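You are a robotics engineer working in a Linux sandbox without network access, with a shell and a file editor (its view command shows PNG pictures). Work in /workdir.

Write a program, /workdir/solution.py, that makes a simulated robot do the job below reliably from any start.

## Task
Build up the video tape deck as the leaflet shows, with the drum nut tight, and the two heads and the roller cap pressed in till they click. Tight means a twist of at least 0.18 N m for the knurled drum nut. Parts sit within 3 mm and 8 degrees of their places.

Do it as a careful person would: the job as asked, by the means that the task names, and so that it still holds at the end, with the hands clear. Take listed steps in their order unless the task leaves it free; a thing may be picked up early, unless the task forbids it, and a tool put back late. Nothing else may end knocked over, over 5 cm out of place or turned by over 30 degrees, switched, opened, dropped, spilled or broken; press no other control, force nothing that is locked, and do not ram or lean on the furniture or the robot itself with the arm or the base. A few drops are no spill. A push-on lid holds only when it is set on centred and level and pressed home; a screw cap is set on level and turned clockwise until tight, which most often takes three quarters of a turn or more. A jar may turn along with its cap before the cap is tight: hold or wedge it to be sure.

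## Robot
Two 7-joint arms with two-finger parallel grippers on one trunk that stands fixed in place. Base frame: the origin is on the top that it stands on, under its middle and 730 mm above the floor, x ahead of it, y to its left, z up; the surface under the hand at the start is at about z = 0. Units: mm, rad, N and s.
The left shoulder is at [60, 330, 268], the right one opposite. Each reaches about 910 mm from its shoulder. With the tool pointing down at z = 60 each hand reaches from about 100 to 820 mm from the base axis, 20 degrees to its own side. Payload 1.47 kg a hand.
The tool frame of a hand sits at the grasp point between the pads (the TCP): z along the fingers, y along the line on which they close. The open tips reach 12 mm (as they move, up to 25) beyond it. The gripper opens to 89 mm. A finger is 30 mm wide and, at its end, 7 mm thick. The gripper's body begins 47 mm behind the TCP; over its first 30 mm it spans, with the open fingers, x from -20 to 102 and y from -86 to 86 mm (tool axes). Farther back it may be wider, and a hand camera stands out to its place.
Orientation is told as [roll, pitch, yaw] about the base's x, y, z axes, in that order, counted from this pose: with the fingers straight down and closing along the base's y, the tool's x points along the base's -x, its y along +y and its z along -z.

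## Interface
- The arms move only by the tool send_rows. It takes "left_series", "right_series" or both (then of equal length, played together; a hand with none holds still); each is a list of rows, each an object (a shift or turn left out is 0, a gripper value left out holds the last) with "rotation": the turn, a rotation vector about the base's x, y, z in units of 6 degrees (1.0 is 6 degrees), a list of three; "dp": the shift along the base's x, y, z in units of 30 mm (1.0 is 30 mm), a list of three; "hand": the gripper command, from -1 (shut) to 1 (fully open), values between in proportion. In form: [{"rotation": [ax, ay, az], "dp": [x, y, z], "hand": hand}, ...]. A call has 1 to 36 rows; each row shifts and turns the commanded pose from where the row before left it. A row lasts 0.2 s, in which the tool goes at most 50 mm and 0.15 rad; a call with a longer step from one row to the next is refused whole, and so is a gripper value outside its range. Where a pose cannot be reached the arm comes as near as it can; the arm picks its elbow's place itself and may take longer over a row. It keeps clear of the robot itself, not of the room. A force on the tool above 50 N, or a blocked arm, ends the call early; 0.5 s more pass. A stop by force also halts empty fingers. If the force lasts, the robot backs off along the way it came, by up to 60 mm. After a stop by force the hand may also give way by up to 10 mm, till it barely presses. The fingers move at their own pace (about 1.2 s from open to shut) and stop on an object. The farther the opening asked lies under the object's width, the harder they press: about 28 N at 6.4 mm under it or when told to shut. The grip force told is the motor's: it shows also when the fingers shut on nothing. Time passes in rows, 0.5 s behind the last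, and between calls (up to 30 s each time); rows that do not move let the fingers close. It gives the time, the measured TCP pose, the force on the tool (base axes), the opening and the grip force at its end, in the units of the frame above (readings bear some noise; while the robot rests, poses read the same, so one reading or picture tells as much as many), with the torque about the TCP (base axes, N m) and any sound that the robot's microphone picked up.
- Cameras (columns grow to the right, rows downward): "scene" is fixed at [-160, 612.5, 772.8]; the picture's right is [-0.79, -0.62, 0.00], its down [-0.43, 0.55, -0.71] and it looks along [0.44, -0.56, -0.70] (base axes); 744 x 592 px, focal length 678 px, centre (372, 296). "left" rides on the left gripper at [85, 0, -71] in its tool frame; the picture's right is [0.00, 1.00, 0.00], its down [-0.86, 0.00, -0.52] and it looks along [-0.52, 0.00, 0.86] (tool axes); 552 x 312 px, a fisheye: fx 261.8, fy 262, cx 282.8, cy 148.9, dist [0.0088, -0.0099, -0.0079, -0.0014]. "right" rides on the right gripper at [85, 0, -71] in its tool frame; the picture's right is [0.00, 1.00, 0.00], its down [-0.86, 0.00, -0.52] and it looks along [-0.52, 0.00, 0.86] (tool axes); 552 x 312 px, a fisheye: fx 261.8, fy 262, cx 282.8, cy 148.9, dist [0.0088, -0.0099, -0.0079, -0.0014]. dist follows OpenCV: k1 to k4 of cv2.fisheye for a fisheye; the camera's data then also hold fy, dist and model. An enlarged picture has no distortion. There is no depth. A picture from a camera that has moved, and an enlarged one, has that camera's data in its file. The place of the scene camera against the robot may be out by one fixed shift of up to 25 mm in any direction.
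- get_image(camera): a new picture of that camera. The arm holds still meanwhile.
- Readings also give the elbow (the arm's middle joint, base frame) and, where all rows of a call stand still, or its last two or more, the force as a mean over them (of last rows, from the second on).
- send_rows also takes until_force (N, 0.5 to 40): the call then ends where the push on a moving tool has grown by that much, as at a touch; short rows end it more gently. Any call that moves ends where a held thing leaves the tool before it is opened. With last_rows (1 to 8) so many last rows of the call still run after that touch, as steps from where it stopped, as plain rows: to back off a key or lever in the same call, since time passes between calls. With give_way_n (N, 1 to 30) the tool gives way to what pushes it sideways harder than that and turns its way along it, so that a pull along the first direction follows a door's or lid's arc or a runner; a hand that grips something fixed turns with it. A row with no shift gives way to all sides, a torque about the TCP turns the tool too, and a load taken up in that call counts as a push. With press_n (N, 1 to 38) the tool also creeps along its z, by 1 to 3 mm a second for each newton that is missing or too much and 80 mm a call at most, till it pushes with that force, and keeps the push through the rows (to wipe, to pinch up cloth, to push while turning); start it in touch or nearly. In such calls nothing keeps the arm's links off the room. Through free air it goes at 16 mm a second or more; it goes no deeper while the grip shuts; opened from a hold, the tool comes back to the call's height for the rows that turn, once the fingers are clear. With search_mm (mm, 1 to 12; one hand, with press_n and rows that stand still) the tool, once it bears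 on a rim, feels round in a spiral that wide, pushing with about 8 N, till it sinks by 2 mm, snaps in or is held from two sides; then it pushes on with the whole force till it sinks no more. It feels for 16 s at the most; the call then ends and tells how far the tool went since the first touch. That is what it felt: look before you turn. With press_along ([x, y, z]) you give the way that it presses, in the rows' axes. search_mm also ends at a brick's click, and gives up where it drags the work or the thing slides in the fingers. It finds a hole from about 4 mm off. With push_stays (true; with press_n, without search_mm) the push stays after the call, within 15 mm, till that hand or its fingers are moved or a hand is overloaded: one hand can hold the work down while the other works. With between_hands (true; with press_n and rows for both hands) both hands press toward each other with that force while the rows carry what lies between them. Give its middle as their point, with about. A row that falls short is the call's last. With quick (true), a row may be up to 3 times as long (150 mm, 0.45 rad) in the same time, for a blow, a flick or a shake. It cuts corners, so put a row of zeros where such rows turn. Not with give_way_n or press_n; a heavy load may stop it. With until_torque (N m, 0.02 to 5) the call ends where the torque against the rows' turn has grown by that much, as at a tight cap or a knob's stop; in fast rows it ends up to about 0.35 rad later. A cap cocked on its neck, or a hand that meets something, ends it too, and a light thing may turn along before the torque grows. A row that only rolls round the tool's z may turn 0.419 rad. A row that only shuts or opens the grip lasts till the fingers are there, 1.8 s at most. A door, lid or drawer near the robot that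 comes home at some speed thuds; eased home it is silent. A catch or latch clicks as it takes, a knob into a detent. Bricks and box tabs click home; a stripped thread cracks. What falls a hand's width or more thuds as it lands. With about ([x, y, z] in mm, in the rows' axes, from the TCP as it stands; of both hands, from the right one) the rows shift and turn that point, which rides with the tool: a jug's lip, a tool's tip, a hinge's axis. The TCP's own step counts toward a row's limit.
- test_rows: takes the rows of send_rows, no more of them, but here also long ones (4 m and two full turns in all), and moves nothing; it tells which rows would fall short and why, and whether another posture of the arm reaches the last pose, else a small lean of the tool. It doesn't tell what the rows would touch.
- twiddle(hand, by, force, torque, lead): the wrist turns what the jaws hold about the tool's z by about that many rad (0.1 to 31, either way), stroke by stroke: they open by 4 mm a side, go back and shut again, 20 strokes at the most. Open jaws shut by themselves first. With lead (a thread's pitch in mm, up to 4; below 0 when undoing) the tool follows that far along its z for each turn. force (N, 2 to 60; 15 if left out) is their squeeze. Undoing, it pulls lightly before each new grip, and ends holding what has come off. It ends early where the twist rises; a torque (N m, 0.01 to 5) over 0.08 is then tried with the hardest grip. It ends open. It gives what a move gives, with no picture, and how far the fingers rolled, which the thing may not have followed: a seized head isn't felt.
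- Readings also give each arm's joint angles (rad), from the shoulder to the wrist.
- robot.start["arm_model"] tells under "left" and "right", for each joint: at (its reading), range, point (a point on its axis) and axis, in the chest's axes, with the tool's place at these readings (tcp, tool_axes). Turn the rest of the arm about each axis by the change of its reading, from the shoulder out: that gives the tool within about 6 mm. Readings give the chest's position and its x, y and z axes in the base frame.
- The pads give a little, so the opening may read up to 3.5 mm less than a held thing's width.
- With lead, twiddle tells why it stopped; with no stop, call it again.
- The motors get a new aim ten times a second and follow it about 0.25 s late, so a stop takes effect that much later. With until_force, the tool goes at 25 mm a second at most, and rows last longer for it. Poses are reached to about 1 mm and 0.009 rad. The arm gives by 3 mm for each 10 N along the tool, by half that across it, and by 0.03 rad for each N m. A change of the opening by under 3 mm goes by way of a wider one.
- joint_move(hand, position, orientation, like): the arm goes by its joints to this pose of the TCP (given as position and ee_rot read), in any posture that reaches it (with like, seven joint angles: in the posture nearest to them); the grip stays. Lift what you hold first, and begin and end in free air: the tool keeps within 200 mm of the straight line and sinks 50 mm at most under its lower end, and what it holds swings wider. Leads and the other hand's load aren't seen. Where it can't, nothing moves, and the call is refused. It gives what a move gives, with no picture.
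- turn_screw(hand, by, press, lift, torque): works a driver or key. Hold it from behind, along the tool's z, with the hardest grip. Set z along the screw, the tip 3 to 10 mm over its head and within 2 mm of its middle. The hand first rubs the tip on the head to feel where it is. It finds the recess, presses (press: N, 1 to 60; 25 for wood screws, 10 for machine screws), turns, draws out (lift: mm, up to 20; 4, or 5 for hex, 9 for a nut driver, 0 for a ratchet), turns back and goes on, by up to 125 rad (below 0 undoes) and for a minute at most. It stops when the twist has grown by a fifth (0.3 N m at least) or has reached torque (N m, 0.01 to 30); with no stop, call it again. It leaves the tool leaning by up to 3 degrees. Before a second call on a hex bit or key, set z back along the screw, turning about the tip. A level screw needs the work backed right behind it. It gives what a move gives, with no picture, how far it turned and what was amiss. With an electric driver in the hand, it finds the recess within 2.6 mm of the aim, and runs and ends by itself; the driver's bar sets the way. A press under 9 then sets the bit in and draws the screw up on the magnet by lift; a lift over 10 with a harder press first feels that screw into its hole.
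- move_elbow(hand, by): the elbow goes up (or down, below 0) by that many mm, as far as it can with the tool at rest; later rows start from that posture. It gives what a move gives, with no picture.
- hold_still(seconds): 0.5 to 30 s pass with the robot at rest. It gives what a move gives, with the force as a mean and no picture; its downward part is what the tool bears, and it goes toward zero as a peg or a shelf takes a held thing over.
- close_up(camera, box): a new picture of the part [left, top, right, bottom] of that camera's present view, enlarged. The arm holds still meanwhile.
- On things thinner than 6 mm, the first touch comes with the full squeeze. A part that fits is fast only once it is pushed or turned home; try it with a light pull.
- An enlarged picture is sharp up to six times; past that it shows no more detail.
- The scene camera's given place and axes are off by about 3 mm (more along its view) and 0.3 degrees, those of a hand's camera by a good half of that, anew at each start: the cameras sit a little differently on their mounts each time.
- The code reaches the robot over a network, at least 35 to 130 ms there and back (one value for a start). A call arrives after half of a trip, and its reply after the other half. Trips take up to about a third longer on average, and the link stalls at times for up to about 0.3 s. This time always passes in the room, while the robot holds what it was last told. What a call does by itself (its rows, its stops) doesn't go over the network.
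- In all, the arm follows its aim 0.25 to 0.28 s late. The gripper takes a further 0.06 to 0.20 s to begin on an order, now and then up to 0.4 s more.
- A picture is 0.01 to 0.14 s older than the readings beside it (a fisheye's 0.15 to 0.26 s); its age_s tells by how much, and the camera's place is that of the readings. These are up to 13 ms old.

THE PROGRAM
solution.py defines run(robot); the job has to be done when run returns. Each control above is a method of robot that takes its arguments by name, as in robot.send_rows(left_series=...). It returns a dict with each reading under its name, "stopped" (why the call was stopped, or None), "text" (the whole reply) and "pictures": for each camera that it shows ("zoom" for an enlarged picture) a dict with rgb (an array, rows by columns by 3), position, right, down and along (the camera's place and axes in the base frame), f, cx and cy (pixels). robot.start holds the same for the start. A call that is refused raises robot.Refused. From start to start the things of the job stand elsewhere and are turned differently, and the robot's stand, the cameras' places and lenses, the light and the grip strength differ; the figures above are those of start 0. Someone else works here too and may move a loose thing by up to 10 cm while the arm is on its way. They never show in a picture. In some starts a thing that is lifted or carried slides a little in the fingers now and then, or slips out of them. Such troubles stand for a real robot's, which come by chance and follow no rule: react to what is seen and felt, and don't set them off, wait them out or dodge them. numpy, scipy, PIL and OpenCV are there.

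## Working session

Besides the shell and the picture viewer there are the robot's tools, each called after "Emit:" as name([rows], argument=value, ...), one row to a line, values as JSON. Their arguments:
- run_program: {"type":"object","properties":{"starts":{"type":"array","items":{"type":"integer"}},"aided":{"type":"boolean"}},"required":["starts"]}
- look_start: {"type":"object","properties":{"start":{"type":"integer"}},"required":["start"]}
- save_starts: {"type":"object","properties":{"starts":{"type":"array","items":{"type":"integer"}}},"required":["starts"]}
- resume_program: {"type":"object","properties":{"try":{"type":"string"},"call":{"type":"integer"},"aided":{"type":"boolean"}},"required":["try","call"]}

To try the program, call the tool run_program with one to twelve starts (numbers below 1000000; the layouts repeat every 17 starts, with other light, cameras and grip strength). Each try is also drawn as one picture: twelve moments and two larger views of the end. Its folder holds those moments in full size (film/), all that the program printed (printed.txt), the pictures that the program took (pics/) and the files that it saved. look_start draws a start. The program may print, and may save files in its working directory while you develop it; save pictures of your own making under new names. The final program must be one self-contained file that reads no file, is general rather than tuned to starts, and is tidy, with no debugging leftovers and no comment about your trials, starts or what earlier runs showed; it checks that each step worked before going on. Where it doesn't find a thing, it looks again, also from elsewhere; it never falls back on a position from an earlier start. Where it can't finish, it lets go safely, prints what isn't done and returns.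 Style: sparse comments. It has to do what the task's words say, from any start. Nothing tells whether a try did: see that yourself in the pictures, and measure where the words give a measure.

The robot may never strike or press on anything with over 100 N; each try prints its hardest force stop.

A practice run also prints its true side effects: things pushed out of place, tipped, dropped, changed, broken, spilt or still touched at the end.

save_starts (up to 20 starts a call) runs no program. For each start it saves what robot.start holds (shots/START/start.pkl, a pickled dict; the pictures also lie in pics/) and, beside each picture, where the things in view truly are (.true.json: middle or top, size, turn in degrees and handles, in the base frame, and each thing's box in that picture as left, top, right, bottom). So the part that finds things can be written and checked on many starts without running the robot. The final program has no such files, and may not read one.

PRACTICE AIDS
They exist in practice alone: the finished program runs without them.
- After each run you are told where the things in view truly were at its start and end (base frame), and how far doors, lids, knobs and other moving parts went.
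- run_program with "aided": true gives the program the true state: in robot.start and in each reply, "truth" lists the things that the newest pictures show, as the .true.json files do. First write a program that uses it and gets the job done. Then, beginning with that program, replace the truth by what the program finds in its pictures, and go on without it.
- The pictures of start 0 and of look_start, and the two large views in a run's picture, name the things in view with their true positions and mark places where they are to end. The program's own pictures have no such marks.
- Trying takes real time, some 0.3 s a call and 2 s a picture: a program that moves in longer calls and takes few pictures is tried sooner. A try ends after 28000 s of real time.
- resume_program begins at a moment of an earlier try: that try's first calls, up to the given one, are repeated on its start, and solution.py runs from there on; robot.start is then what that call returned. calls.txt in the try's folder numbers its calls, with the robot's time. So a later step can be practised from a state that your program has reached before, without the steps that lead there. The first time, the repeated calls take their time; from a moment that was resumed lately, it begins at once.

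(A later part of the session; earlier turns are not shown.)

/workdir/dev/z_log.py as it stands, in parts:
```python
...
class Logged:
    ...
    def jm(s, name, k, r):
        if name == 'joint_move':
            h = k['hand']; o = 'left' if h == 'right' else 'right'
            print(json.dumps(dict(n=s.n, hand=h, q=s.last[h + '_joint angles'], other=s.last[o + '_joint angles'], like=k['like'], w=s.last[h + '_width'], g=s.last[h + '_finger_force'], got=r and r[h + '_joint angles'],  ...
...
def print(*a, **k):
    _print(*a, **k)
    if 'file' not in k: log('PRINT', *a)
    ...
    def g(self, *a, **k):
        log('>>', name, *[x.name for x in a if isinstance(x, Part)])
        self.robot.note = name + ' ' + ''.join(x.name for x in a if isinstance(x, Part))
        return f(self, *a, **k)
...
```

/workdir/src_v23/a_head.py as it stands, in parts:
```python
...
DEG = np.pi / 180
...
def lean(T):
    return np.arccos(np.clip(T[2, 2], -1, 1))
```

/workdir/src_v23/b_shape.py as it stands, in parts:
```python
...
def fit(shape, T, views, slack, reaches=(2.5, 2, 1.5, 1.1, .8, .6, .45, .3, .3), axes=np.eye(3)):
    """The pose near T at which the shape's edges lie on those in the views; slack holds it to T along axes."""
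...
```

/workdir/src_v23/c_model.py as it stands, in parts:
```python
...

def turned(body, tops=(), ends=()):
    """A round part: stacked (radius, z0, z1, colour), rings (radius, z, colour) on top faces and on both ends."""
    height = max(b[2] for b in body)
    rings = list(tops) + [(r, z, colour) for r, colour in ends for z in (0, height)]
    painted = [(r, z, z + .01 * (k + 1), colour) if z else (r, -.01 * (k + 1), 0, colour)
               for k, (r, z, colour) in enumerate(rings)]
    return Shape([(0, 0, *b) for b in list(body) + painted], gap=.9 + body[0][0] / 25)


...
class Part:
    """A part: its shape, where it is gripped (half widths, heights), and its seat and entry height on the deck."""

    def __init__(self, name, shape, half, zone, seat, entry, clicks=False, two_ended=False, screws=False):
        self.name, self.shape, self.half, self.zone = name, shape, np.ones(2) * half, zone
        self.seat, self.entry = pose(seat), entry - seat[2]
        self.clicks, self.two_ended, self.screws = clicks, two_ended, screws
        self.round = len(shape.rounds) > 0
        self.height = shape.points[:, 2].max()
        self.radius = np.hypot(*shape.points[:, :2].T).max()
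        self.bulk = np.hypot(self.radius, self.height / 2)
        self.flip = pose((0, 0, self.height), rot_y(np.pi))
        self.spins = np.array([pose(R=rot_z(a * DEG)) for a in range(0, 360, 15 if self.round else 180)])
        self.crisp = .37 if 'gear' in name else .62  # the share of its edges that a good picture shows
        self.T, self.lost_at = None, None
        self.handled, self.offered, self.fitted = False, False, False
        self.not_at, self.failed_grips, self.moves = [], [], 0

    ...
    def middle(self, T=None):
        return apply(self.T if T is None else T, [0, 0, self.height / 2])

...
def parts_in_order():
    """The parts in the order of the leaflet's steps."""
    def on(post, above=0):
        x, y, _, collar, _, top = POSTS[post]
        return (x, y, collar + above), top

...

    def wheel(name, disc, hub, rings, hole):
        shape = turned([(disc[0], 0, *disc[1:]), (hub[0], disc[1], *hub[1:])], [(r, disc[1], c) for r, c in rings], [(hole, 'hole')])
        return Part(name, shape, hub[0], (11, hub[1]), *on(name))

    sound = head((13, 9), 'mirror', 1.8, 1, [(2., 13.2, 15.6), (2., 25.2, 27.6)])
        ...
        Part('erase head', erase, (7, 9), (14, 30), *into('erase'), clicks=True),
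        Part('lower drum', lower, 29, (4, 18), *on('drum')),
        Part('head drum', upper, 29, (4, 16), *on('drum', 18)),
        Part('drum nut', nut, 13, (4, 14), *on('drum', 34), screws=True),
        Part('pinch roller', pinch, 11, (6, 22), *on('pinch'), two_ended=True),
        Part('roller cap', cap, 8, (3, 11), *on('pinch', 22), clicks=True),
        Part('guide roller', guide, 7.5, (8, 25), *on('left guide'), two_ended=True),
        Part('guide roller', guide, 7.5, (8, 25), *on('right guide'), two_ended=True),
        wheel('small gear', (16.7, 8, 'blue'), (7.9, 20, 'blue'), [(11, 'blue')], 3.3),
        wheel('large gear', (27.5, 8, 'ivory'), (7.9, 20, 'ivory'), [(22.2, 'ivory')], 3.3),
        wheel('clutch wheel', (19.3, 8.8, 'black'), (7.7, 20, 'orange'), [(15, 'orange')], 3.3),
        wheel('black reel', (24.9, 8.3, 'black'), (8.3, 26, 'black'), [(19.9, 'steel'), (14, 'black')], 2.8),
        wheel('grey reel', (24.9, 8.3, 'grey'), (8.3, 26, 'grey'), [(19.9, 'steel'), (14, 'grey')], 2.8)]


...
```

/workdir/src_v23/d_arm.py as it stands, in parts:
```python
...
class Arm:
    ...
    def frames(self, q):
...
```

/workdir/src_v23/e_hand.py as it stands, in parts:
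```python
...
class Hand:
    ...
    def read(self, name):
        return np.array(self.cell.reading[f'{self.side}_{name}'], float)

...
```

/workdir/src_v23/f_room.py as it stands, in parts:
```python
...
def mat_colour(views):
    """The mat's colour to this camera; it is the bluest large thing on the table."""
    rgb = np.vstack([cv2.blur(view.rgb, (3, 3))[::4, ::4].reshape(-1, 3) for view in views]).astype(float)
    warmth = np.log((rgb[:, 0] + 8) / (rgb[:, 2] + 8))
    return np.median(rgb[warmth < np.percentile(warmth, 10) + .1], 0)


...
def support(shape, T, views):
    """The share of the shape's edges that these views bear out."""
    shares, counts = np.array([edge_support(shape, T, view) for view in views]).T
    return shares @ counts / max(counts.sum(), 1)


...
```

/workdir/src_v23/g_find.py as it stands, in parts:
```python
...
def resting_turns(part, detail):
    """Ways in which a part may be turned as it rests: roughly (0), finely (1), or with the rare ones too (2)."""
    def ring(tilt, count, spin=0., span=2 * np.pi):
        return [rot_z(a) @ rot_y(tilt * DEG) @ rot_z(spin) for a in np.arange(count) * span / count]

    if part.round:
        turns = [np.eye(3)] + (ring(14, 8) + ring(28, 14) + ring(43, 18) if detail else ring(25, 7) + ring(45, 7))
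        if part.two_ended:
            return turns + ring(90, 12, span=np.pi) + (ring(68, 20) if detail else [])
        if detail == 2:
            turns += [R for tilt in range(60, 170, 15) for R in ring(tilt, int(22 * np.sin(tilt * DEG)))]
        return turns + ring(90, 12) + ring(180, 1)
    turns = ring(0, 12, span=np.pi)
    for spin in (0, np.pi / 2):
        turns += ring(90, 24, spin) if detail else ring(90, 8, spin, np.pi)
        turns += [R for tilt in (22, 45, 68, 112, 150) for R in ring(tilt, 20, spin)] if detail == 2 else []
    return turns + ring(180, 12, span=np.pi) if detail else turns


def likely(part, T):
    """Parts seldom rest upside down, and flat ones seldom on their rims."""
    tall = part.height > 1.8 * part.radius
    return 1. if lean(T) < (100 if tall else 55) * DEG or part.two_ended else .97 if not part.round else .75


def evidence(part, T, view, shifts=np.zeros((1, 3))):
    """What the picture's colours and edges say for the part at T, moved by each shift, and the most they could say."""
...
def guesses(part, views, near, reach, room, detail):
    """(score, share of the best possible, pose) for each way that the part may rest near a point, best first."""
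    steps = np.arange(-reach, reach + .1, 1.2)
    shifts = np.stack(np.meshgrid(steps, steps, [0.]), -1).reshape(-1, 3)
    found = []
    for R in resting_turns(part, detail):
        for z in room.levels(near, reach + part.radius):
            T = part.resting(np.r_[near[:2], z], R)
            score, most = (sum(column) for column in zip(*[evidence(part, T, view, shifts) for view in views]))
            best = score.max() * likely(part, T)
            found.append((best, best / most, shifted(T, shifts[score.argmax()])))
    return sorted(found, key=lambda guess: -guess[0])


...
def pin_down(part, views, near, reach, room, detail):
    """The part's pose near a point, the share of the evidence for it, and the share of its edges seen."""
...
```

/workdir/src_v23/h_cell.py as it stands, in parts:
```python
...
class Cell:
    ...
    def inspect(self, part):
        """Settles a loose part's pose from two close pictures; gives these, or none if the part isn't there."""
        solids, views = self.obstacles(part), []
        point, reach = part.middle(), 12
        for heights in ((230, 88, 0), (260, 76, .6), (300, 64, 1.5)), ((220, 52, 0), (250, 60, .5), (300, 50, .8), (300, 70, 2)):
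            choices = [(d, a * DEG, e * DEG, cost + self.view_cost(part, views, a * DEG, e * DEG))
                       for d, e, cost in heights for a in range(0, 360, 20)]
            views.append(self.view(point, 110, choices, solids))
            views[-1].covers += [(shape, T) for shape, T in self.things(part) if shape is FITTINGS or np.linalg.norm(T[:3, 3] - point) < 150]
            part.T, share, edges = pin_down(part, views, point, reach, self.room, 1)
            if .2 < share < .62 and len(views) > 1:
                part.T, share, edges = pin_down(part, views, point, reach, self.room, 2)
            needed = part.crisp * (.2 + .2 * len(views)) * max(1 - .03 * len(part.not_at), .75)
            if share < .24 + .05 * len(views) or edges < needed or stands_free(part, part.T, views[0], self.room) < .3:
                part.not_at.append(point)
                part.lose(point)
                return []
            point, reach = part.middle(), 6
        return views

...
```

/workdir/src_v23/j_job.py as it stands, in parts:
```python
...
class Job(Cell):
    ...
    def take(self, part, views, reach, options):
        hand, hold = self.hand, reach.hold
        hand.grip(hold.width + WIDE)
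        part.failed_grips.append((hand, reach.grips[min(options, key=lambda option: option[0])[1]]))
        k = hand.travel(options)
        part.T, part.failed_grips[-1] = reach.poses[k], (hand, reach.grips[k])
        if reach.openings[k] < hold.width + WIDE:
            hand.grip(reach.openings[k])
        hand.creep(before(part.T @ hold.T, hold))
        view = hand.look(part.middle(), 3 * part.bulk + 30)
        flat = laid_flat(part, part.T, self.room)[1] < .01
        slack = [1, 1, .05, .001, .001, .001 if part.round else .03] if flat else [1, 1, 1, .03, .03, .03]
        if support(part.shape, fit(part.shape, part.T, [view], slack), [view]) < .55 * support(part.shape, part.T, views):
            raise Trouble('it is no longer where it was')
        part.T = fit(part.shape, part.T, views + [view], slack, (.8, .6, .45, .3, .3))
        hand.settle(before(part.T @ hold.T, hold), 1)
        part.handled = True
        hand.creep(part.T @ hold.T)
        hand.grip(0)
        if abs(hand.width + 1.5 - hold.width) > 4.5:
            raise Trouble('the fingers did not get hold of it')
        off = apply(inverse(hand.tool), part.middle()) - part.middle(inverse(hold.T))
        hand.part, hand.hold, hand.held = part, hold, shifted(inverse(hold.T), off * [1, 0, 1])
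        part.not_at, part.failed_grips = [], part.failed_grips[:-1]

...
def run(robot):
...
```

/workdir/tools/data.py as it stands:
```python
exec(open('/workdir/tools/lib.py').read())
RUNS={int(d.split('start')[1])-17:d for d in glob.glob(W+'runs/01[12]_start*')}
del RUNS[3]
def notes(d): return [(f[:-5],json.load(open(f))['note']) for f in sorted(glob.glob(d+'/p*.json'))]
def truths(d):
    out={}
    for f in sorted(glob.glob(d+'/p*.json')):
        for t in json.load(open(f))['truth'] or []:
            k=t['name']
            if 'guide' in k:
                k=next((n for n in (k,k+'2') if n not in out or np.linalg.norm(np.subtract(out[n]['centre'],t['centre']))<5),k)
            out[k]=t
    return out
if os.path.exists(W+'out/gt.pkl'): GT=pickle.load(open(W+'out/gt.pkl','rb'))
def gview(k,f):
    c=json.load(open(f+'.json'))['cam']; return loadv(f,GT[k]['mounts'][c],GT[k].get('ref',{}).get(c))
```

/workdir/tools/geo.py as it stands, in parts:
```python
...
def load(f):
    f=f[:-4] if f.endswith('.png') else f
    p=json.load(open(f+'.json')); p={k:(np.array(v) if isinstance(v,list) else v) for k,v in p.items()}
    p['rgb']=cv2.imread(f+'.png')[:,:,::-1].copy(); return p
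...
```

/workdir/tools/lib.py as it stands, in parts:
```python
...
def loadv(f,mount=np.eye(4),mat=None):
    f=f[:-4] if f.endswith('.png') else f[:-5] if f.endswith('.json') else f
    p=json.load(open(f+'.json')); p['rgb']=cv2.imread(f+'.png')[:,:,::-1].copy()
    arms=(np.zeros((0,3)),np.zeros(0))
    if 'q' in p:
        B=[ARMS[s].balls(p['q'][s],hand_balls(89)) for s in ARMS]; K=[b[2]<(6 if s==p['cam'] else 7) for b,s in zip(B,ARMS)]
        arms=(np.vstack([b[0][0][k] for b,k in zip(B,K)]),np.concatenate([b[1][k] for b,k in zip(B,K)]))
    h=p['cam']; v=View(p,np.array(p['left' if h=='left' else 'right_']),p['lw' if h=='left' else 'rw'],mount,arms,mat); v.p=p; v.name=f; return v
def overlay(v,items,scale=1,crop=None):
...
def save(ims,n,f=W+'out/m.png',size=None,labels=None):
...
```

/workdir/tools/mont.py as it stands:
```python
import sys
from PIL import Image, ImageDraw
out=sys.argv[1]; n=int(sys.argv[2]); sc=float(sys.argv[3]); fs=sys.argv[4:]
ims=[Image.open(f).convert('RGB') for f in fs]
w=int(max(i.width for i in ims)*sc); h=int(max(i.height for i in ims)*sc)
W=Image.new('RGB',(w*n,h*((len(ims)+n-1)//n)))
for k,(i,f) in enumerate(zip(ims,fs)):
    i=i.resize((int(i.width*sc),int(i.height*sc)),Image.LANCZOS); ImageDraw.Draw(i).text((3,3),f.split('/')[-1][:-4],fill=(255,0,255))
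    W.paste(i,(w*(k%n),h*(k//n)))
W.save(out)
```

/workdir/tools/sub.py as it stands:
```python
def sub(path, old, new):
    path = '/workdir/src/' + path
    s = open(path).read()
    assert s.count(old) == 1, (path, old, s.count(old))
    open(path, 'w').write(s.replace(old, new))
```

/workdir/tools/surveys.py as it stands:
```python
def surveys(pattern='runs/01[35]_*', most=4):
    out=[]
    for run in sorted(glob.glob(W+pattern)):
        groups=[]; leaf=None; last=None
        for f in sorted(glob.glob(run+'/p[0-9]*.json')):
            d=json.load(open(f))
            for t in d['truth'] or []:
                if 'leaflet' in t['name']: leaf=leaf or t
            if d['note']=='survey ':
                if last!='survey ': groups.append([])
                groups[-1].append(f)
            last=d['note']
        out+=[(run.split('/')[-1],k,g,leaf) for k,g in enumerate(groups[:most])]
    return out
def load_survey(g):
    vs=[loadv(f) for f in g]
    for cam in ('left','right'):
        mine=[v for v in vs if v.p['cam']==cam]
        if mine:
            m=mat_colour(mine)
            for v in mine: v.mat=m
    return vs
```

```bash
cd /workdir; cat > tools/t_jm4.py <<'EOF'
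exec(open('/workdir/tools/lib.py').read())
rows=pickle.load(open(W+'out/jm.pkl','rb'))
R=[]
for d in rows:
    if not d['got']: continue
    A=ARMS[d['hand']]; l=np.array(d['like']); _,t=A.frames(np.array([l,d['got']]))
    d['el']=np.linalg.norm(t[3][0]-t[3][1]); d['miss']=np.linalg.norm(t[6][0]-t[6][1])
    d['odd']=max(-l[5],0)*max(1.5-abs(l[4]),0)
    if d['miss']<15 and d['odd']<.2: R.append(d)
for lo,hi in ((0,.6),(.6,1),(1,1.4),(1.4,2),(2,3),(3,9)):
    e=np.array([d['el'] for d in R if lo<=d['f']['nq']<hi]); print(lo,hi,len(e),np.percentile(e,[50,90,99,100]),(e>25).sum())
for d in R:
    if d['el']>28: print(d['run'],d['n'],d['hand'][0],d['load'],'%.0f'%d['el'],np.array(d['q']),np.array(d['like']),np.array(d['got']),'%.1f'%d['f']['nq'])
EOF
python3 tools/t_jm4.py | sed 's/  */ /g' | head -70
```

```text
0 0.6 1290 [ 3.69 14.77 24.25 29.17] 9
0.6 1 1372 [ 3.74 14.9 22.31 29.46] 2
1 1.4 1727 [ 3.15 12.16 22.52 119.13] 10
1.4 2 2234 [ 3.34 11.66 22.22 62.43] 9
2 3 1638 [ 3.35 14.21 25.71 165.15] 22
3 9 761 [ 3.28 10.49 22.04 29.4 ] 5
016_start58 99 l False 31 [-1.45 -0.71 0.94 1.87 1.06 2.26 -2.35] [-1.95 -1. 0.47 1.56 0.62 2.43 -1.97] [-1.82 -0.95 0.49 1.57 0.58 2.36 -1.87] 1.0
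016_start66 254 l False 119 [-1.17 -0.44 0.46 1.82 0.51 1.6 -0.12] [-1.72 -0.91 0.5 1.59 0.54 2.32 -0.22] [-1.12 -0.7 0.44 1.64 0.33 2.12 0.18] 1.0
018_start64 194 l False 32 [ 2.43 0.37 -1.79 2.32 -2.36 -0.8 1.71] [ 2.83 0.46 -2.09 2.4 -2.87 -1.23 2.45] [ 2.73 0.57 -2.06 2.42 -2.79 -1.26 2.31] 1.1
018_start64 195 l False 29 [ 2.73 0.57 -2.06 2.42 -2.79 -1.26 2.31] [ 2.94 0.52 -1.92 2.59 -2.67 -1.07 2.54] [ 2.89 0.62 -1.91 2.61 -2.6 -1.11 2.43] 0.5
018_start72 42 l False 29 [-1.23 -0.6 1.21 2.59 1.44 1.53 -2.4 ] [-1.5 -0.82 0.5 1.61 0.46 2.23 -2.41] [-1.35 -0.77 0.48 1.62 0.41 2.18 -2.32] 1.7
019_start94 444 r False 31 [-1.31 -0.75 0.48 1.62 0.39 2.17 2.43] [-1.73 -1.06 1.39 1.54 -0.14 1.8 2.38] [-1.72 -0.94 1.48 1.53 -0.24 1.82 2.47] 1.2
019_start94 445 r False 50 [-1.72 -0.94 1.48 1.53 -0.24 1.82 2.47] [-1.77 -1.03 1.35 1.9 -1.41 0.22 1.96] [-1.73 -0.85 1.45 1.9 -1.58 0.4 1.99] 2.1
019_start94 547 l False 62 [-1.52 -0.73 1.72 1.79 -2.38 -1.3 2.41] [-1.24 -0.6 1.48 1.74 -1.3 0.15 2.39] [-1.25 -0.35 1.69 1.72 -1.58 0.38 2.46] 1.8
020_start106 95 l False 165 [-0.71 -0.26 0.55 2.09 1.5 0.86 -0.24] [-1.91 -0.98 0.48 1.56 0.61 2.41 -0.37] [-1.08 -0.68 0.43 1.64 0.31 2.12 0.21] 2.3
020_start99 851 l False 32 [-1.73 -0.65 1.9 2.15 1.4 1.71 -2.56] [-1.7 -0.9 0.5 1.59 0.53 2.31 -2.56] [-1.55 -0.84 0.5 1.61 0.48 2.25 -2.46] 1.9
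020_start99 898 r False 29 [ 1.41 0.09 -1.02 1.64 -1.73 -0.69 -1.31] [ 2.26 -0.77 -0.9 2.49 -0.35 1.37 2.03] [ 2.16 -0.69 -0.83 2.5 -0.28 1.34 1.96] 4.4
022_start10 834 r False 29 [ 2.33 0.63 -1.77 2.44 0.76 1. 2.11] [ 2.32 0.54 -2.15 2.56 0.04 1.42 2.41] [ 2.24 0.63 -2.07 2.57 0.11 1.42 2.33] 1.0
023_start132 113 l False 33 [ 2.43 0.38 -1.79 2.33 -2.35 -0.8 1.7 ] [ 2.83 0.46 -2.09 2.4 -2.86 -1.23 2.45] [ 2.72 0.57 -2.05 2.42 -2.78 -1.26 2.32] 1.1
023_start132 114 l False 28 [ 2.72 0.57 -2.05 2.42 -2.78 -1.26 2.32] [ 2.94 0.52 -1.92 2.6 -2.67 -1.07 2.54] [ 2.88 0.62 -1.91 2.61 -2.6 -1.12 2.43] 0.4
030_start210 203 r True 28 [-1.51 -0.27 1.36 2.54 0.73 1.7 -2.55] [-1.41 -0.58 1.3 2.21 0.56 1.84 -1.63] [-1.35 -0.48 1.28 2.21 0.51 1.8 -1.57] 1.1
```

```bash
cd /workdir; python3 - <<'EOF'
import glob,json,subprocess
want={'210':['small gear','erase head'],'229':['black reel','clutch wheel'],'284':['large gear','clutch wheel']}
fs=[]
for k,names in want.items():
    for f in sorted(glob.glob(f'runs/030_start{k}/p*.json')):
        n=json.load(open(f))['note'] or ''
        if any(n=='under '+x for x in names): fs.append(f[:-5]+'.png')
print(fs)
subprocess.run(['python3','tools/mont.py','out/m.png','4','0.5']+fs)
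EOF
```

```text
['runs/030_start210/p062.png', 'runs/030_start210/p063.png', 'runs/030_start210/p072.png', 'runs/030_start210/p073.png', 'runs/030_start229/p074.png', 'runs/030_start229/p075.png', 'runs/030_start229/p076.png', 'runs/030_start229/p077.png', 'runs/030_start284/p072.png', 'runs/030_start284/p073.png', 'runs/030_start284/p074.png', 'runs/030_start284/p075.png']
```

View /workdir/out/m.png

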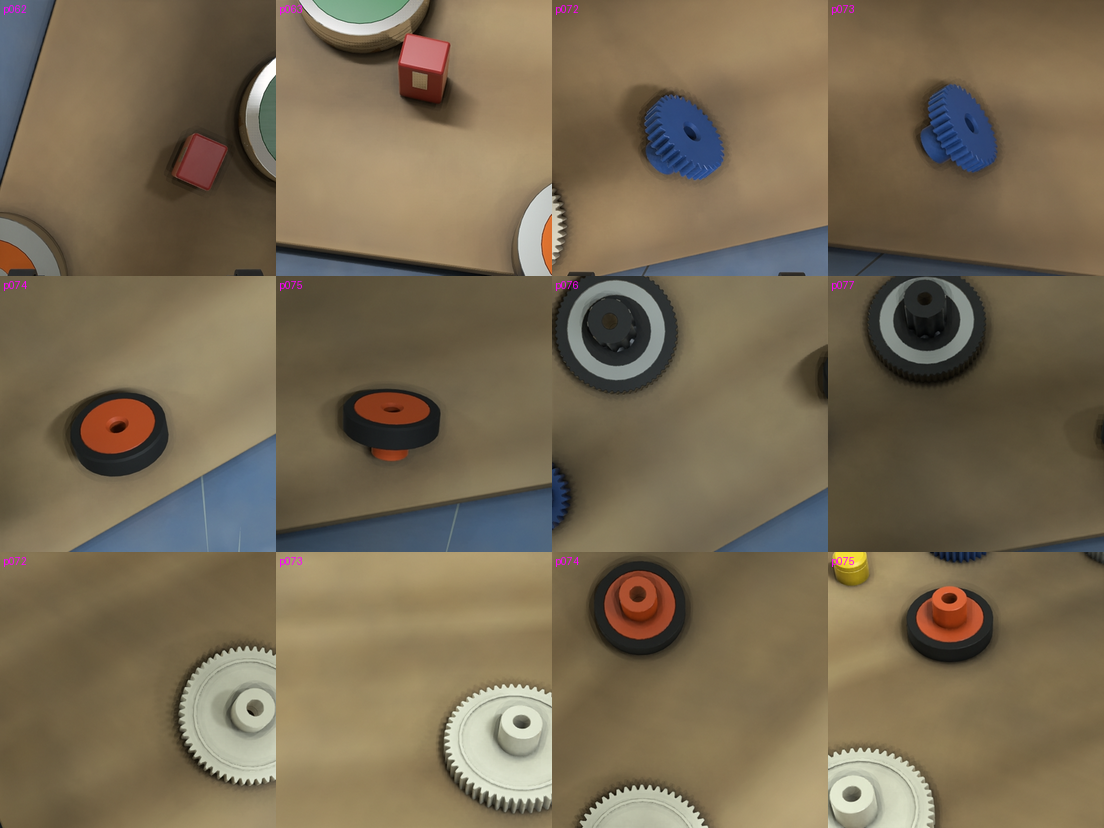

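```bash
cd /workdir; python3 - <<'EOF'
exec(open('tools/sub.py').read())
sub('c_model.py', '''    def wheel(name, disc, hub, rings, hole):
        shape = turned([(disc[0], 0, *disc[1:]), (hub[0], disc[1], *hub[1:])], [(r, disc[1], c) for r, c in rings], [(hole, 'hole')])
        return Part(name, shape, hub[0], (11, hub[1]), *on(name))
''', '''    def wheel(name, disc, hub, rings, hole):
        shape = turned([(disc[0], 0, *disc[1:]), (hub[0], disc[1], *hub[1:])], rings, [(hole, 'hole')])
        return Part(name, shape, hub[0], (11, hub[1]), *on(name), keel=np.arctan2(hub[1] - disc[1], hub[0] - disc[0]))
''')
sub('c_model.py', '''        wheel('small gear', (16.7, 8, 'blue'), (7.9, 20, 'blue'), [(11, 'blue')], 3.3),
        wheel('large gear', (27.5, 8, 'ivory'), (7.9, 20, 'ivory'), [(22.2, 'ivory')], 3.3),
        wheel('clutch wheel', (19.3, 8.8, 'black'), (7.7, 20, 'orange'), [(15, 'orange')], 3.3),
        wheel('black reel', (24.9, 8.3, 'black'), (8.3, 26, 'black'), [(19.9, 'steel'), (14, 'black')], 2.8),
        wheel('grey reel', (24.9, 8.3, 'grey'), (8.3, 26, 'grey'), [(19.9, 'steel'), (14, 'grey')], 2.8)]''',
'''        wheel('small gear', (16.7, 8, 'blue'), (7.9, 20, 'blue'), [(11, 8, 'blue')], 3.3),
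        wheel('large gear', (27.5, 8, 'ivory'), (7.9, 20, 'ivory'), [(22.2, 8, 'ivory')], 3.3),
        wheel('clutch wheel', (19.3, 8.8, 'black'), (7.7, 20, 'orange'), [(15, 8.8, 'orange'), (15, 0, 'orange')], 3.3),
        wheel('black reel', (24.9, 8.3, 'black'), (8.3, 26, 'black'), [(19.9, 8.3, 'steel'), (14, 8.3, 'black')], 2.8),
        wheel('grey reel', (24.9, 8.3, 'grey'), (8.3, 26, 'grey'), [(19.9, 8.3, 'steel'), (14, 8.3, 'grey')], 2.8)]''')
sub('c_model.py', '''def turned(body, tops=(), ends=()):
    """A round part: stacked (radius, z0, z1, colour), rings (radius, z, colour) on top faces and on both ends."""
    height = max(b[2] for b in body)
    rings = list(tops) + ''', '''def turned(body, faces=(), ends=()):
    """A round part: stacked (radius, z0, z1, colour), rings (radius, z, colour) on its faces and on both ends."""
    height = max(b[2] for b in body)
    rings = list(faces) + ''')
sub('c_model.py', '''clicks=False, two_ended=False, screws=False):''', '''clicks=False, two_ended=False, screws=False, keel=None):''')
sub('c_model.py', '''        self.round = len(shape.rounds) > 0
''', '''        self.keel = keel  # the lean of a wheel that rests upside down on its hub and rim
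        self.round = len(shape.rounds) > 0
''')
sub('c_model.py', '''        self.not_at, self.failed_grips, self.moves = [], [], 0''', '''        self.not_at, self.failed_grips, self.misread, self.moves = [], [], [], 0''')
sub('g_find.py', '''        return turns + ring(90, 12) + ring(180, 1)
''', '''        if part.keel:
            turns += ring(part.keel / DEG, 18 if detail else 7)
        return turns + ring(90, 12) + ring(180, 1)
''')
sub('g_find.py', '''    """Parts seldom rest upside down, and flat ones seldom on their rims."""
    tall = part.height > 1.8 * part.radius
    return 1. if lean(T) < (100 if tall else 55) * DEG or part.two_ended else .97 if not part.round else .75
''', '''    """Parts seldom rest upside down, flat ones seldom on their rims, and none where the fingers found nothing."""
    usual = part.two_ended or lean(T) < (100 if part.height > 1.8 * part.radius else 55) * DEG
    misses = sum(M[:3, 2] @ T[:3, 2] > .9 and np.linalg.norm(part.middle(M) - part.middle(T)) < 20 for M in part.misread)
    return (1. if usual else .75 if part.round else .97) * .85 ** misses
''')
sub('h_cell.py', '''            if .2 < share < .62 and len(views) > 1:''', '''            if len(views) > 1 and share > .2 and (share < .62 or edges < .85 * part.crisp or part.misread):''')
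sub('j_job.py', '''        if abs(hand.width + 1.5 - hold.width) > 4.5:
            raise''', '''        if abs(hand.width + 1.5 - hold.width) > 4.5:
            part.misread.append(part.T)
            raise''')
sub('j_job.py', '''        part.not_at, part.failed_grips = [], part.failed_grips[:-1]''', '''        part.not_at, part.misread, part.failed_grips = [], [], part.failed_grips[:-1]''')
EOF
cat > tools/t_under.py <<'EOF'
exec(open('/workdir/tools/lib.py').read())
def mat_of(d,cam):
    vs=[loadv(f) for f in sorted(glob.glob(d+'/p00*.json'))+sorted(glob.glob(d+'/p01[0-2].json')) if json.load(open(f))['cam']==cam and 'survey' in (json.load(open(f))['note'] or '')][:4]
    return mat_colour(vs)
class R0:
    def __init__(s,z): s.z=z
    def levels(s,p,r): return [s.z]
P={p.name:p for p in parts_in_order()}
cases=[('023_start134',(102,103),'clutch wheel',(245,-151,12),0),('023_start134',(105,106),'clutch wheel',(245,-151,12),0),('030_start210',(72,73),'small gear',(375,-260,21),9),('030_start229',(74,75),'clutch wheel',(318,-275,21),9),('030_start210',(62,63),'erase head',(350,286,24),9)]
ims=[]
for d,ks,name,at,z in cases:
    d=W+'runs/'+d; cam=json.load(open(d+'/p%03d.json'%ks[0]))['cam']; m=mat_of(d,cam)
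    vs=[loadv(d+'/p%03d.json'%k,mat=m) for k in ks]; part=P[name]
    for n,det in ((1,0),(1,1),(2,1),(2,2)):
        t0=time.time(); T,sh,ed=pin_down(part,vs[:n],np.array(at)+[4.,-3,0],12 if n==1 else 6,R0(z),det)
        print(name,n,det,part.middle(T),'lean %.0f share %.2f edges %.2f  %.1fs'%(lean(T)/DEG,sh,ed,time.time()-t0))
    ims+= [overlay(v,[(part.shape,T)],1,(part.middle(T),60)) for v in vs]
save(ims,5,size=250)
EOF
python3 tools/t_under.py
```

```text
clutch wheel 1 0 [ 250.08 -151.23   19.54] lean 40 share 0.71 edges 0.46  0.7s
clutch wheel 1 1 [ 250.06 -151.25   19.26] lean 40 share 0.71 edges 0.46  0.7s
clutch wheel 2 1 [ 249.16 -150.91   18.43] lean 44 share 0.69 edges 0.41  1.1s
clutch wheel 2 2 [ 249.16 -150.91   18.43] lean 44 share 0.69 edges 0.41  2.0s
clutch wheel 1 0 [ 249.99 -151.06   19.42] lean 40 share 0.71 edges 0.45  0.6s
clutch wheel 1 1 [ 250.02 -151.05   19.32] lean 40 share 0.71 edges 0.45  0.7s
clutch wheel 2 1 [ 249.64 -150.97   19.23] lean 42 share 0.70 edges 0.48  1.3s
clutch wheel 2 2 [ 249.64 -150.97   19.23] lean 42 share 0.70 edges 0.48  2.0s
small gear 1 0 [ 374.74 -261.35   25.04] lean 30 share 0.50 edges 0.24  0.7s
small gear 1 1 [ 373.76 -259.62   25.04] lean 34 share 0.51 edges 0.23  0.7s
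small gear 2 1 [ 374.85 -260.5    27.46] lean 34 share 0.46 edges 0.21  0.8s
small gear 2 2 [ 374.85 -260.5    27.46] lean 34 share 0.46 edges 0.21  1.3s
clutch wheel 1 0 [ 318.28 -282.56   27.03] lean 47 share 0.69 edges 0.54  0.7s
clutch wheel 1 1 [ 320.53 -274.89   18.58] lean 136 share 0.80 edges 0.68  0.7s
clutch wheel 2 1 [ 320.52 -274.75   18.88] lean 135 share 0.78 edges 0.67  1.4s
clutch wheel 2 2 [ 320.48 -274.77   18.77] lean 135 share 0.78 edges 0.67  2.0s
erase head 1 0 [348.48 284.85  24.  ] lean 0 share 0.85 edges 0.74  0.5s
erase head 1 1 [348.48 284.85  24.  ] lean 0 share 0.85 edges 0.74  0.5s
erase head 2 1 [348.98 286.29  27.28] lean 2 share 0.68 edges 0.68  0.8s
erase head 2 2 [348.98 286.29  27.28] lean 2 share 0.68 edges 0.68  1.7s
```

```bash
cd /workdir; cat > tools/t_under2.py <<'EOF'
src=open('/workdir/tools/t_under.py').read(); exec(src[:src.index('ims=[]')])
for d,ks,name,at,z in cases[:4]:
    d=W+'runs/'+d; cam=json.load(open(d+'/p%03d.json'%ks[0]))['cam']; m=mat_of(d,cam)
    vs=[loadv(d+'/p%03d.json'%k,mat=m) for k in ks]; part=P[name]
    for views in (vs[:1],vs):
        G=guesses(part,views,np.array(at)+[4.,-3,0],12,R0(z),1)
        print(name,len(views),[('%.0f'%(lean(T)/DEG),'%.2f'%sh) for s,sh,T in G[:12]])
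        for s,sh,T in [g for g in G if lean(g[2])>2][:2]+G[:1]:
            T=fit(part.shape,T,views,[3,3,1.5,.15,.15,.15],(2,1.5,1.1,.8,.6,.45,.3))
            score, most = (sum(column) for column in zip(*[evidence(part, T, view) for view in views]))
            print('    ',part.middle(T),'lean %.0f rough %.2f score %.0f most %.0f edges %.2f'%(lean(T)/DEG,sh,score[0],most,support(part.shape,T,views)))
EOF
python3 tools/t_under2.py
```

```text
clutch wheel 1 [('43', '0.68'), ('43', '0.67'), ('28', '0.58'), ('14', '0.57'), ('14', '0.58'), ('28', '0.57'), ('14', '0.56'), ('14', '0.55'), ('28', '0.55'), ('14', '0.54'), ('14', '0.54'), ('28', '0.54')]
     [ 242.47 -152.12   10.2 ] lean 139 rough 0.59 score 512 most 607 edges 0.62
     [ 242.49 -152.2    10.28] lean 139 rough 0.54 score 510 most 605 edges 0.62
     [ 250.06 -151.25   19.26] lean 40 rough 0.68 score 456 most 639 edges 0.46
clutch wheel 2 [('43', '0.63'), ('43', '0.64'), ('28', '0.60'), ('28', '0.58'), ('28', '0.54'), ('43', '0.55'), ('28', '0.52'), ('14', '0.52'), ('28', '0.55'), ('14', '0.51'), ('14', '0.52'), ('43', '0.54')]
     [ 241.52 -151.4    10.47] lean 136 rough 0.54 score 982 most 1229 edges 0.52
     [ 242.12 -152.12   10.57] lean 139 rough 0.50 score 977 most 1258 edges 0.47
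     [ 249.65 -150.65   19.33] lean 42 rough 0.63 score 878 most 1322 edges 0.34
clutch wheel 1 [('43', '0.67'), ('43', '0.67'), ('28', '0.59'), ('28', '0.58'), ('14', '0.57'), ('14', '0.57'), ('14', '0.57'), ('14', '0.55'), ('14', '0.55'), ('14', '0.54'), ('28', '0.55'), ('14', '0.55')]
     [ 242.43 -151.94   10.04] lean 139 rough 0.59 score 514 most 609 edges 0.63
     [ 242.43 -152.01   10.09] lean 139 rough 0.54 score 512 most 610 edges 0.63
     [ 250.04 -151.06   19.47] lean 40 rough 0.67 score 453 most 641 edges 0.45
clutch wheel 2 [('43', '0.65'), ('43', '0.66'), ('28', '0.60'), ('28', '0.57'), ('28', '0.56'), ('43', '0.56'), ('14', '0.53'), ('28', '0.56'), ('28', '0.51'), ('43', '0.55'), ('14', '0.51'), ('43', '0.51')]
     [ 242.15 -151.68   10.83] lean 138 rough 0.57 score 1029 most 1238 edges 0.64
     [ 242.17 -151.71   10.82] lean 138 rough 0.52 score 1030 most 1239 edges 0.63
     [ 249.71 -150.96   19.3 ] lean 42 rough 0.65 score 908 most 1300 edges 0.47
small gear 1 [('28', '0.50'), ('28', '0.50'), ('28', '0.49'), ('28', '0.49'), ('14', '0.48'), ('14', '0.46'), ('14', '0.47'), ('28', '0.47'), ('43', '0.49'), ('14', '0.45'), ('14', '0.45'), ('28', '0.45')]
     [ 375.21 -260.86   21.94] lean 126 rough 0.52 score 273 most 413 edges 0.33
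     [ 375.33 -261.06   21.71] lean 126 rough 0.49 score 271 most 409 edges 0.33
     [ 373.76 -259.62   25.04] lean 34 rough 0.50 score 273 most 539 edges 0.23
small gear 2 [('28', '0.45'), ('28', '0.45'), ('14', '0.44'), ('28', '0.44'), ('43', '0.46'), ('14', '0.43'), ('14', '0.44'), ('28', '0.45'), ('28', '0.43'), ('14', '0.42'), ('43', '0.45'), ('14', '0.41')]
     [ 375.34 -260.66   21.23] lean 125 rough 0.50 score 562 most 804 edges 0.34
     [ 375.36 -260.7    21.22] lean 126 rough 0.47 score 558 most 808 edges 0.33
     [ 374.25 -261.26   26.39] lean 30 rough 0.45 score 484 most 1082 edges 0.18
clutch wheel 1 [('43', '0.64'), ('43', '0.59'), ('28', '0.52'), ('28', '0.50'), ('136', '0.56'), ('14', '0.46'), ('14', '0.46'), ('28', '0.46'), ('14', '0.45'), ('14', '0.45'), ('0', '0.50'), ('43', '0.51')]
     [ 320.53 -274.89   18.58] lean 136 rough 0.56 score 478 most 594 edges 0.68
     [ 320.56 -274.98   18.66] lean 136 rough 0.50 score 475 most 596 edges 0.68
     [ 318.28 -282.54   26.8 ] lean 47 rough 0.64 score 407 most 597 edges 0.54
clutch wheel 2 [('43', '0.56'), ('136', '0.54'), ('43', '0.51'), ('28', '0.41'), ('136', '0.45'), ('28', '0.38'), ('28', '0.38'), ('43', '0.40'), ('14', '0.32'), ('43', '0.36'), ('14', '0.31'), ('14', '0.31')]
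     [ 320.45 -274.76   18.73] lean 135 rough 0.54 score 856 most 1104 edges 0.67
     [ 320.52 -274.75   18.88] lean 135 rough 0.45 score 859 most 1104 edges 0.67
     [ 318.25 -282.48   26.39] lean 46 rough 0.56 score 694 most 1130 edges 0.52
```

```bash
cd /workdir; python3 - <<'EOF'
exec(open('tools/sub.py').read())
sub('g_find.py', '''    found = []
    for _, _, T in guesses(part, views, near, reach, room, detail)[:6]:
''', '''    found, ranked = [], [T for _, _, T in guesses(part, views, near, reach, room, detail)]
    for T in ranked[:6] + [T for T in ranked[6:] if abs(lean(T) - lean(ranked[0])) > 1][:2]:
''')
sub('g_find.py', '''    return (1. if usual else .75 if part.round else .97) * .85 ** misses''', '''    return (1. if usual else .97 if not part.round else .92 if part.handled else .8) * .85 ** misses''')
EOF
sed -i 's/part=P\[name\]$/part=P[name]; part.handled=True/' tools/t_under.py; python3 tools/t_under.py; cat tools/t_close.py; cat tools/t_box.py
```

```text
clutch wheel 1 0 [ 242.48 -152.21   10.27] lean 139 share 0.84 edges 0.62  0.7s
clutch wheel 1 1 [ 242.47 -152.12   10.2 ] lean 139 share 0.84 edges 0.62  0.6s
clutch wheel 2 1 [ 241.57 -151.4    10.46] lean 137 share 0.80 edges 0.52  1.0s
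clutch wheel 2 2 [ 241.63 -151.51   10.48] lean 137 share 0.80 edges 0.51  1.5s
clutch wheel 1 0 [ 242.42 -152.02   10.15] lean 139 share 0.84 edges 0.62  0.6s
clutch wheel 1 1 [ 242.43 -151.94   10.04] lean 139 share 0.84 edges 0.63  0.6s
clutch wheel 2 1 [ 242.15 -151.69   10.82] lean 138 share 0.83 edges 0.64  0.9s
clutch wheel 2 2 [ 242.13 -151.71   10.82] lean 138 share 0.83 edges 0.63  1.5s
small gear 1 0 [ 374.74 -261.35   25.04] lean 30 share 0.50 edges 0.24  0.6s
small gear 1 1 [ 375.21 -260.86   21.94] lean 126 share 0.66 edges 0.33  0.6s
small gear 2 1 [ 375.34 -260.66   21.23] lean 125 share 0.70 edges 0.34  1.0s
small gear 2 2 [ 375.34 -260.66   21.23] lean 125 share 0.70 edges 0.34  1.5s
clutch wheel 1 0 [ 320.75 -275.14   19.19] lean 136 share 0.77 edges 0.64  0.6s
clutch wheel 1 1 [ 320.53 -274.89   18.58] lean 136 share 0.80 edges 0.68  0.7s
clutch wheel 2 1 [ 320.52 -274.75   18.88] lean 135 share 0.78 edges 0.67  1.0s
clutch wheel 2 2 [ 320.48 -274.77   18.77] lean 135 share 0.78 edges 0.67  1.6s
erase head 1 0 [348.48 284.85  24.  ] lean 0 share 0.85 edges 0.74  0.6s
erase head 1 1 [348.48 284.85  24.  ] lean 0 share 0.85 edges 0.74  0.5s
erase head 2 1 [348.98 286.29  27.28] lean 2 share 0.68 edges 0.68  0.9s
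erase head 2 2 [348.98 286.29  27.28] lean 2 share 0.68 edges 0.68  1.6s
exec(open('/workdir/tools/data.py').read())
for k in map(int,sys.argv[1:]):
    t0=time.time(); G=GT[k]; r=Room(); r.__dict__=pickle.load(open(W+'out/surv%d.pkl'%k,'rb'))[0]; P=parts_in_order(); line=[]; rng=np.random.default_rng(k)
    for p,g in zip(P,G['parts']):
        vs=[gview(k,f) for f in g['views']]
        if not vs: continue
        near=p.middle(g['T'])+rng.uniform(-4,4,3)
        T,share,sup=pin_down(p,vs,near,7,r,1)
        d=np.linalg.norm(p.middle(T)-p.middle(g['T'])); c=T[:3,2]@g['T'][:3,2]; a=np.arccos(min(abs(c) if p.two_ended else c,1))/DEG
        if not p.round: a=max(a,np.arccos(min(abs(T[:3,0]@g['T'][:3,0]),1))/DEG)
        line.append('%s'%('' if d<.7 and a<2 else '(%s n%d %.1f/%.1f %.0f° t%d/%.0f)'%(p.name[:7],len(vs),d,np.linalg.norm(p.middle(T)-g['t']['centre']),a,g['t']['tilt'],lean(T)/DEG)))
    print(k,' '.join(line),'%.0fs'%(time.time()-t0),flush=True)
exec(open('/workdir/tools/fake.py').read())
import json
np.set_printoptions(precision=0, suppress=True, linewidth=200)
st=FakeRobot(0).start; arm=Arm('left',st)
S=Solids(); S.add_box((-41,-43,-40),(41,43,28),pose((343,563,343),rot_z(170*DEG)))
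for l in open(sys.argv[1]+'/jm.txt'):
    j=json.loads(l)
    if j['hand']=='left' and j['got']:
        q=np.linspace(j['q'],j['got'],30); c,r,link=arm.balls(q,hand_balls(j['w']))
        g=S.distance(c)-r; i=np.unravel_index(g.argmin(),g.shape)
        if g.min()<50: print(j['n'],'gap %.0f'%g.min(),'at',i[0],'link',link[i[1]],c[i],np.round(j['q'],2).tolist(),np.round(j['got'],2).tolist(),j['dt'])
```

View /workdir/out/m.png

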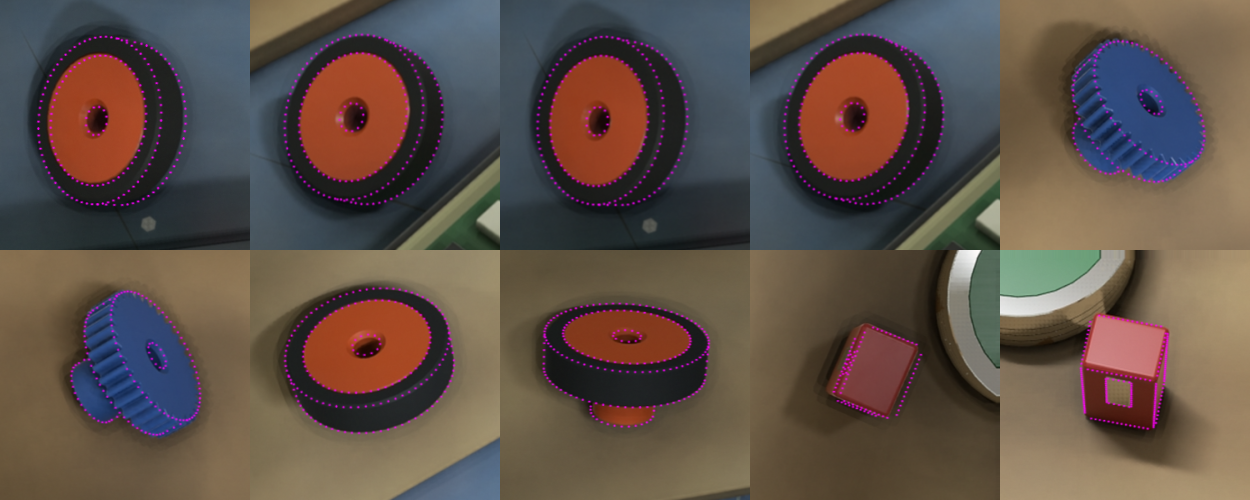

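```bash
cd /workdir; python3 -c "
import pickle; print(sorted(pickle.load(open('out/gt.pkl','rb'))))"; (python3 tools/t_close.py 0 1 2 4 5 6 7 8 > out/c1.txt 2>&1 &) ; python3 tools/t_close.py 9 10 11 12 13 14 15 16 > out/c2.txt 2>&1; sleep 8; cat out/c1.txt out/c2.txt; cat tools/t_surv.py
```

```text
[0, 1, 2, 4, 5, 6, 7, 8, 10, 11, 12, 13, 14, 15, 16]
Traceback (most recent call last):
  File "/workdir/tools/t_close.py", line 3, in <module>
    t0=time.time(); G=GT[k]; r=Room(); r.__dict__=pickle.load(open(W+'out/surv%d.pkl'%k,'rb'))[0]; P=parts_in_order(); line=[]; rng=np.random.default_rng(k)
                      ~~^^^
KeyError: 9
exec(open('/workdir/tools/fake.py').read()); exec(open('/workdir/tools/surveys.py').read())
half=int(sys.argv[1]); jobs=[('L%d'%k,k,None) for k in GT]+[(run,int(run.split('start')[1])%17,g) for run,k,g,leaf in surveys(sys.argv[2] if len(sys.argv)>2 else 'runs/01[35]_*',most=1)]
for name,k,g in jobs[half::2]:
    if k not in GT: continue
    vs=load_survey(g) if g else [gview(k,f) for f,n in notes(RUNS[k]) if n=='tile']; t0=time.time()
    c=Job(FakeRobot(k)); c.room.measure(vs); c.room.find_deck(vs); c.room.find_boards(vs); c.overview=vs
    ranks={}; _s=spots; G=GT[k]['parts']
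    def spots(part,views,free):
        r=_s(part,views,free,20)
        ranks.setdefault(part.name,[next((i for i,x in enumerate(r) if np.hypot(*(x-q.middle(t['T']))[:2])<11),99) for q,t in zip(c.parts,G) if q.name==part.name]); return r[:8]
    c.find_parts(c.parts); spots=_s; line=[]
    for p in c.parts:
        d=min(np.linalg.norm((p.middle()-q.middle(t['T']))[:2]) for q,t in zip(c.parts,G) if q.name==p.name) if p.T is not None else 999
        line.append('%d%s'%(max(ranks[p.name]),'' if d<7 else '(%s %d)'%(p.name,d)))
    import resource,gc; del c,vs; gc.collect(); print(name,' '.join(line),resource.getrusage(0).ru_maxrss>>10,'%.0fs'%(time.time()-t0),flush=True)
```

```bash
cd /workdir; python3 tools/t_close.py 10 11 12 13 14 15 16 > out/c2.txt 2>&1; sleep 5; cat out/c1.txt out/c2.txt; (python3 tools/t_surv.py 0 > out/s0.txt 2>&1 &); timeout 420 python3 tools/t_surv.py 1 > out/s1.txt 2>&1; cat out/s0.txt out/s1.txt
```

```text
0              (grey re n2 0.7/1.4 0° t20/21) 20s
1              18s
2               23s
4               24s
5      (pinch r n2 0.3/0.8 2° t90/90)  (guide r n2 0.7/0.4 2° t90/90)       24s
6  (erase h n1 0.7/0.5 3° t90/90)        (small g n2 0.4/1.2 2° t35/37)     25s
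7          (small g n2 0.5/0.5 3° t29/29)     26s
8               27s
10  (erase h n1 0.1/0.9 180° t0/180)             24s
11  (erase h n1 0.4/0.7 179° t90/90)     (roller  n2 0.7/0.6 0° t0/0)        23s
12      (pinch r n2 0.7/0.8 1° t90/90)         24s
13               22s
14         (guide r n2 0.7/0.6 0° t0/0)      23s
15               27s
16               29s
Still running in the background as job /tmp/bash_jobs.1000/83f867e17611 (pid 25380).
```

```bash
cd /workdir; sleep 100; cat out/s0.txt out/s1.txt
```

```text
L0 1 0 2 1 0 1 0 1 1 0 0 0 2 1 273 37s
L2 3 0 2 0 0 0 0 3 3 0 0 0 2 0 277 39s
L5 3 0 2 1 0 0 0 1 1 0 0 1 2 1 278 41s
L7 3 0 1 2 0 2 0 1 1 0 0 1 2 1 278 38s
L10 3 0 1 2 0 2 0 8 8 0 0 0 0 0 281 40s
L12 1 0 1 1 0 0 0 1 1 0 0 0 2 1 281 40s
L14 3 0 2 0 0 1 0 1 1 0 0 0 2 1 281 38s
L16 3 0 0 0 0 3 0 1 1 0 0 0 2 0 281 37s
013_start2 3 0 0 0 0 0 0 4 4 0 0 0 2 0 283 45s
015_start35 2 0 1 0 0 1 0 1 1(guide roller 7) 0 0 0 1 0 283 36s
015_start38 3 0 0 3 0 1 0 1 1 0 0 0 2 1 283 36s
015_start40 3 0 1 0 0 1 0 1 1 0 0 0 2 1 283 32s
L1 2 0 0 0 0 1 0 1 1 0 0 0 1 0 275 36s
L4 3 0 1 3 0 1 0 2 2 0 0 0 2 1 278 41s
L6 2 0 1 0 0 1 0 1 1 0 0 0 2 1 278 37s
L8 3 0 1 0 0 3 0 1 1 0 0 0 0 1 278 36s
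L11 3 0 1 1 0 3 0 1 1 0 0 0 1 1 278 40s
L13 3 0 2 0 0 1 0 1 1 0 0 0 1 1 278 37s
L15 3 0 1 0 0 0 0 1 1 0 0 0 1 1 278 36s
013_start0 3 99(erase head 999) 99(lower drum 999) 1 0 1 0 1 1 0 0 0 2 1 278 40s
015_start34 3 0 2 1 0 1 0 1 1 0 0 0 2 0 278 36s
015_start39 3 0 2 1 0 0 0 2 2 0 0 1 1 0 278 40s
```

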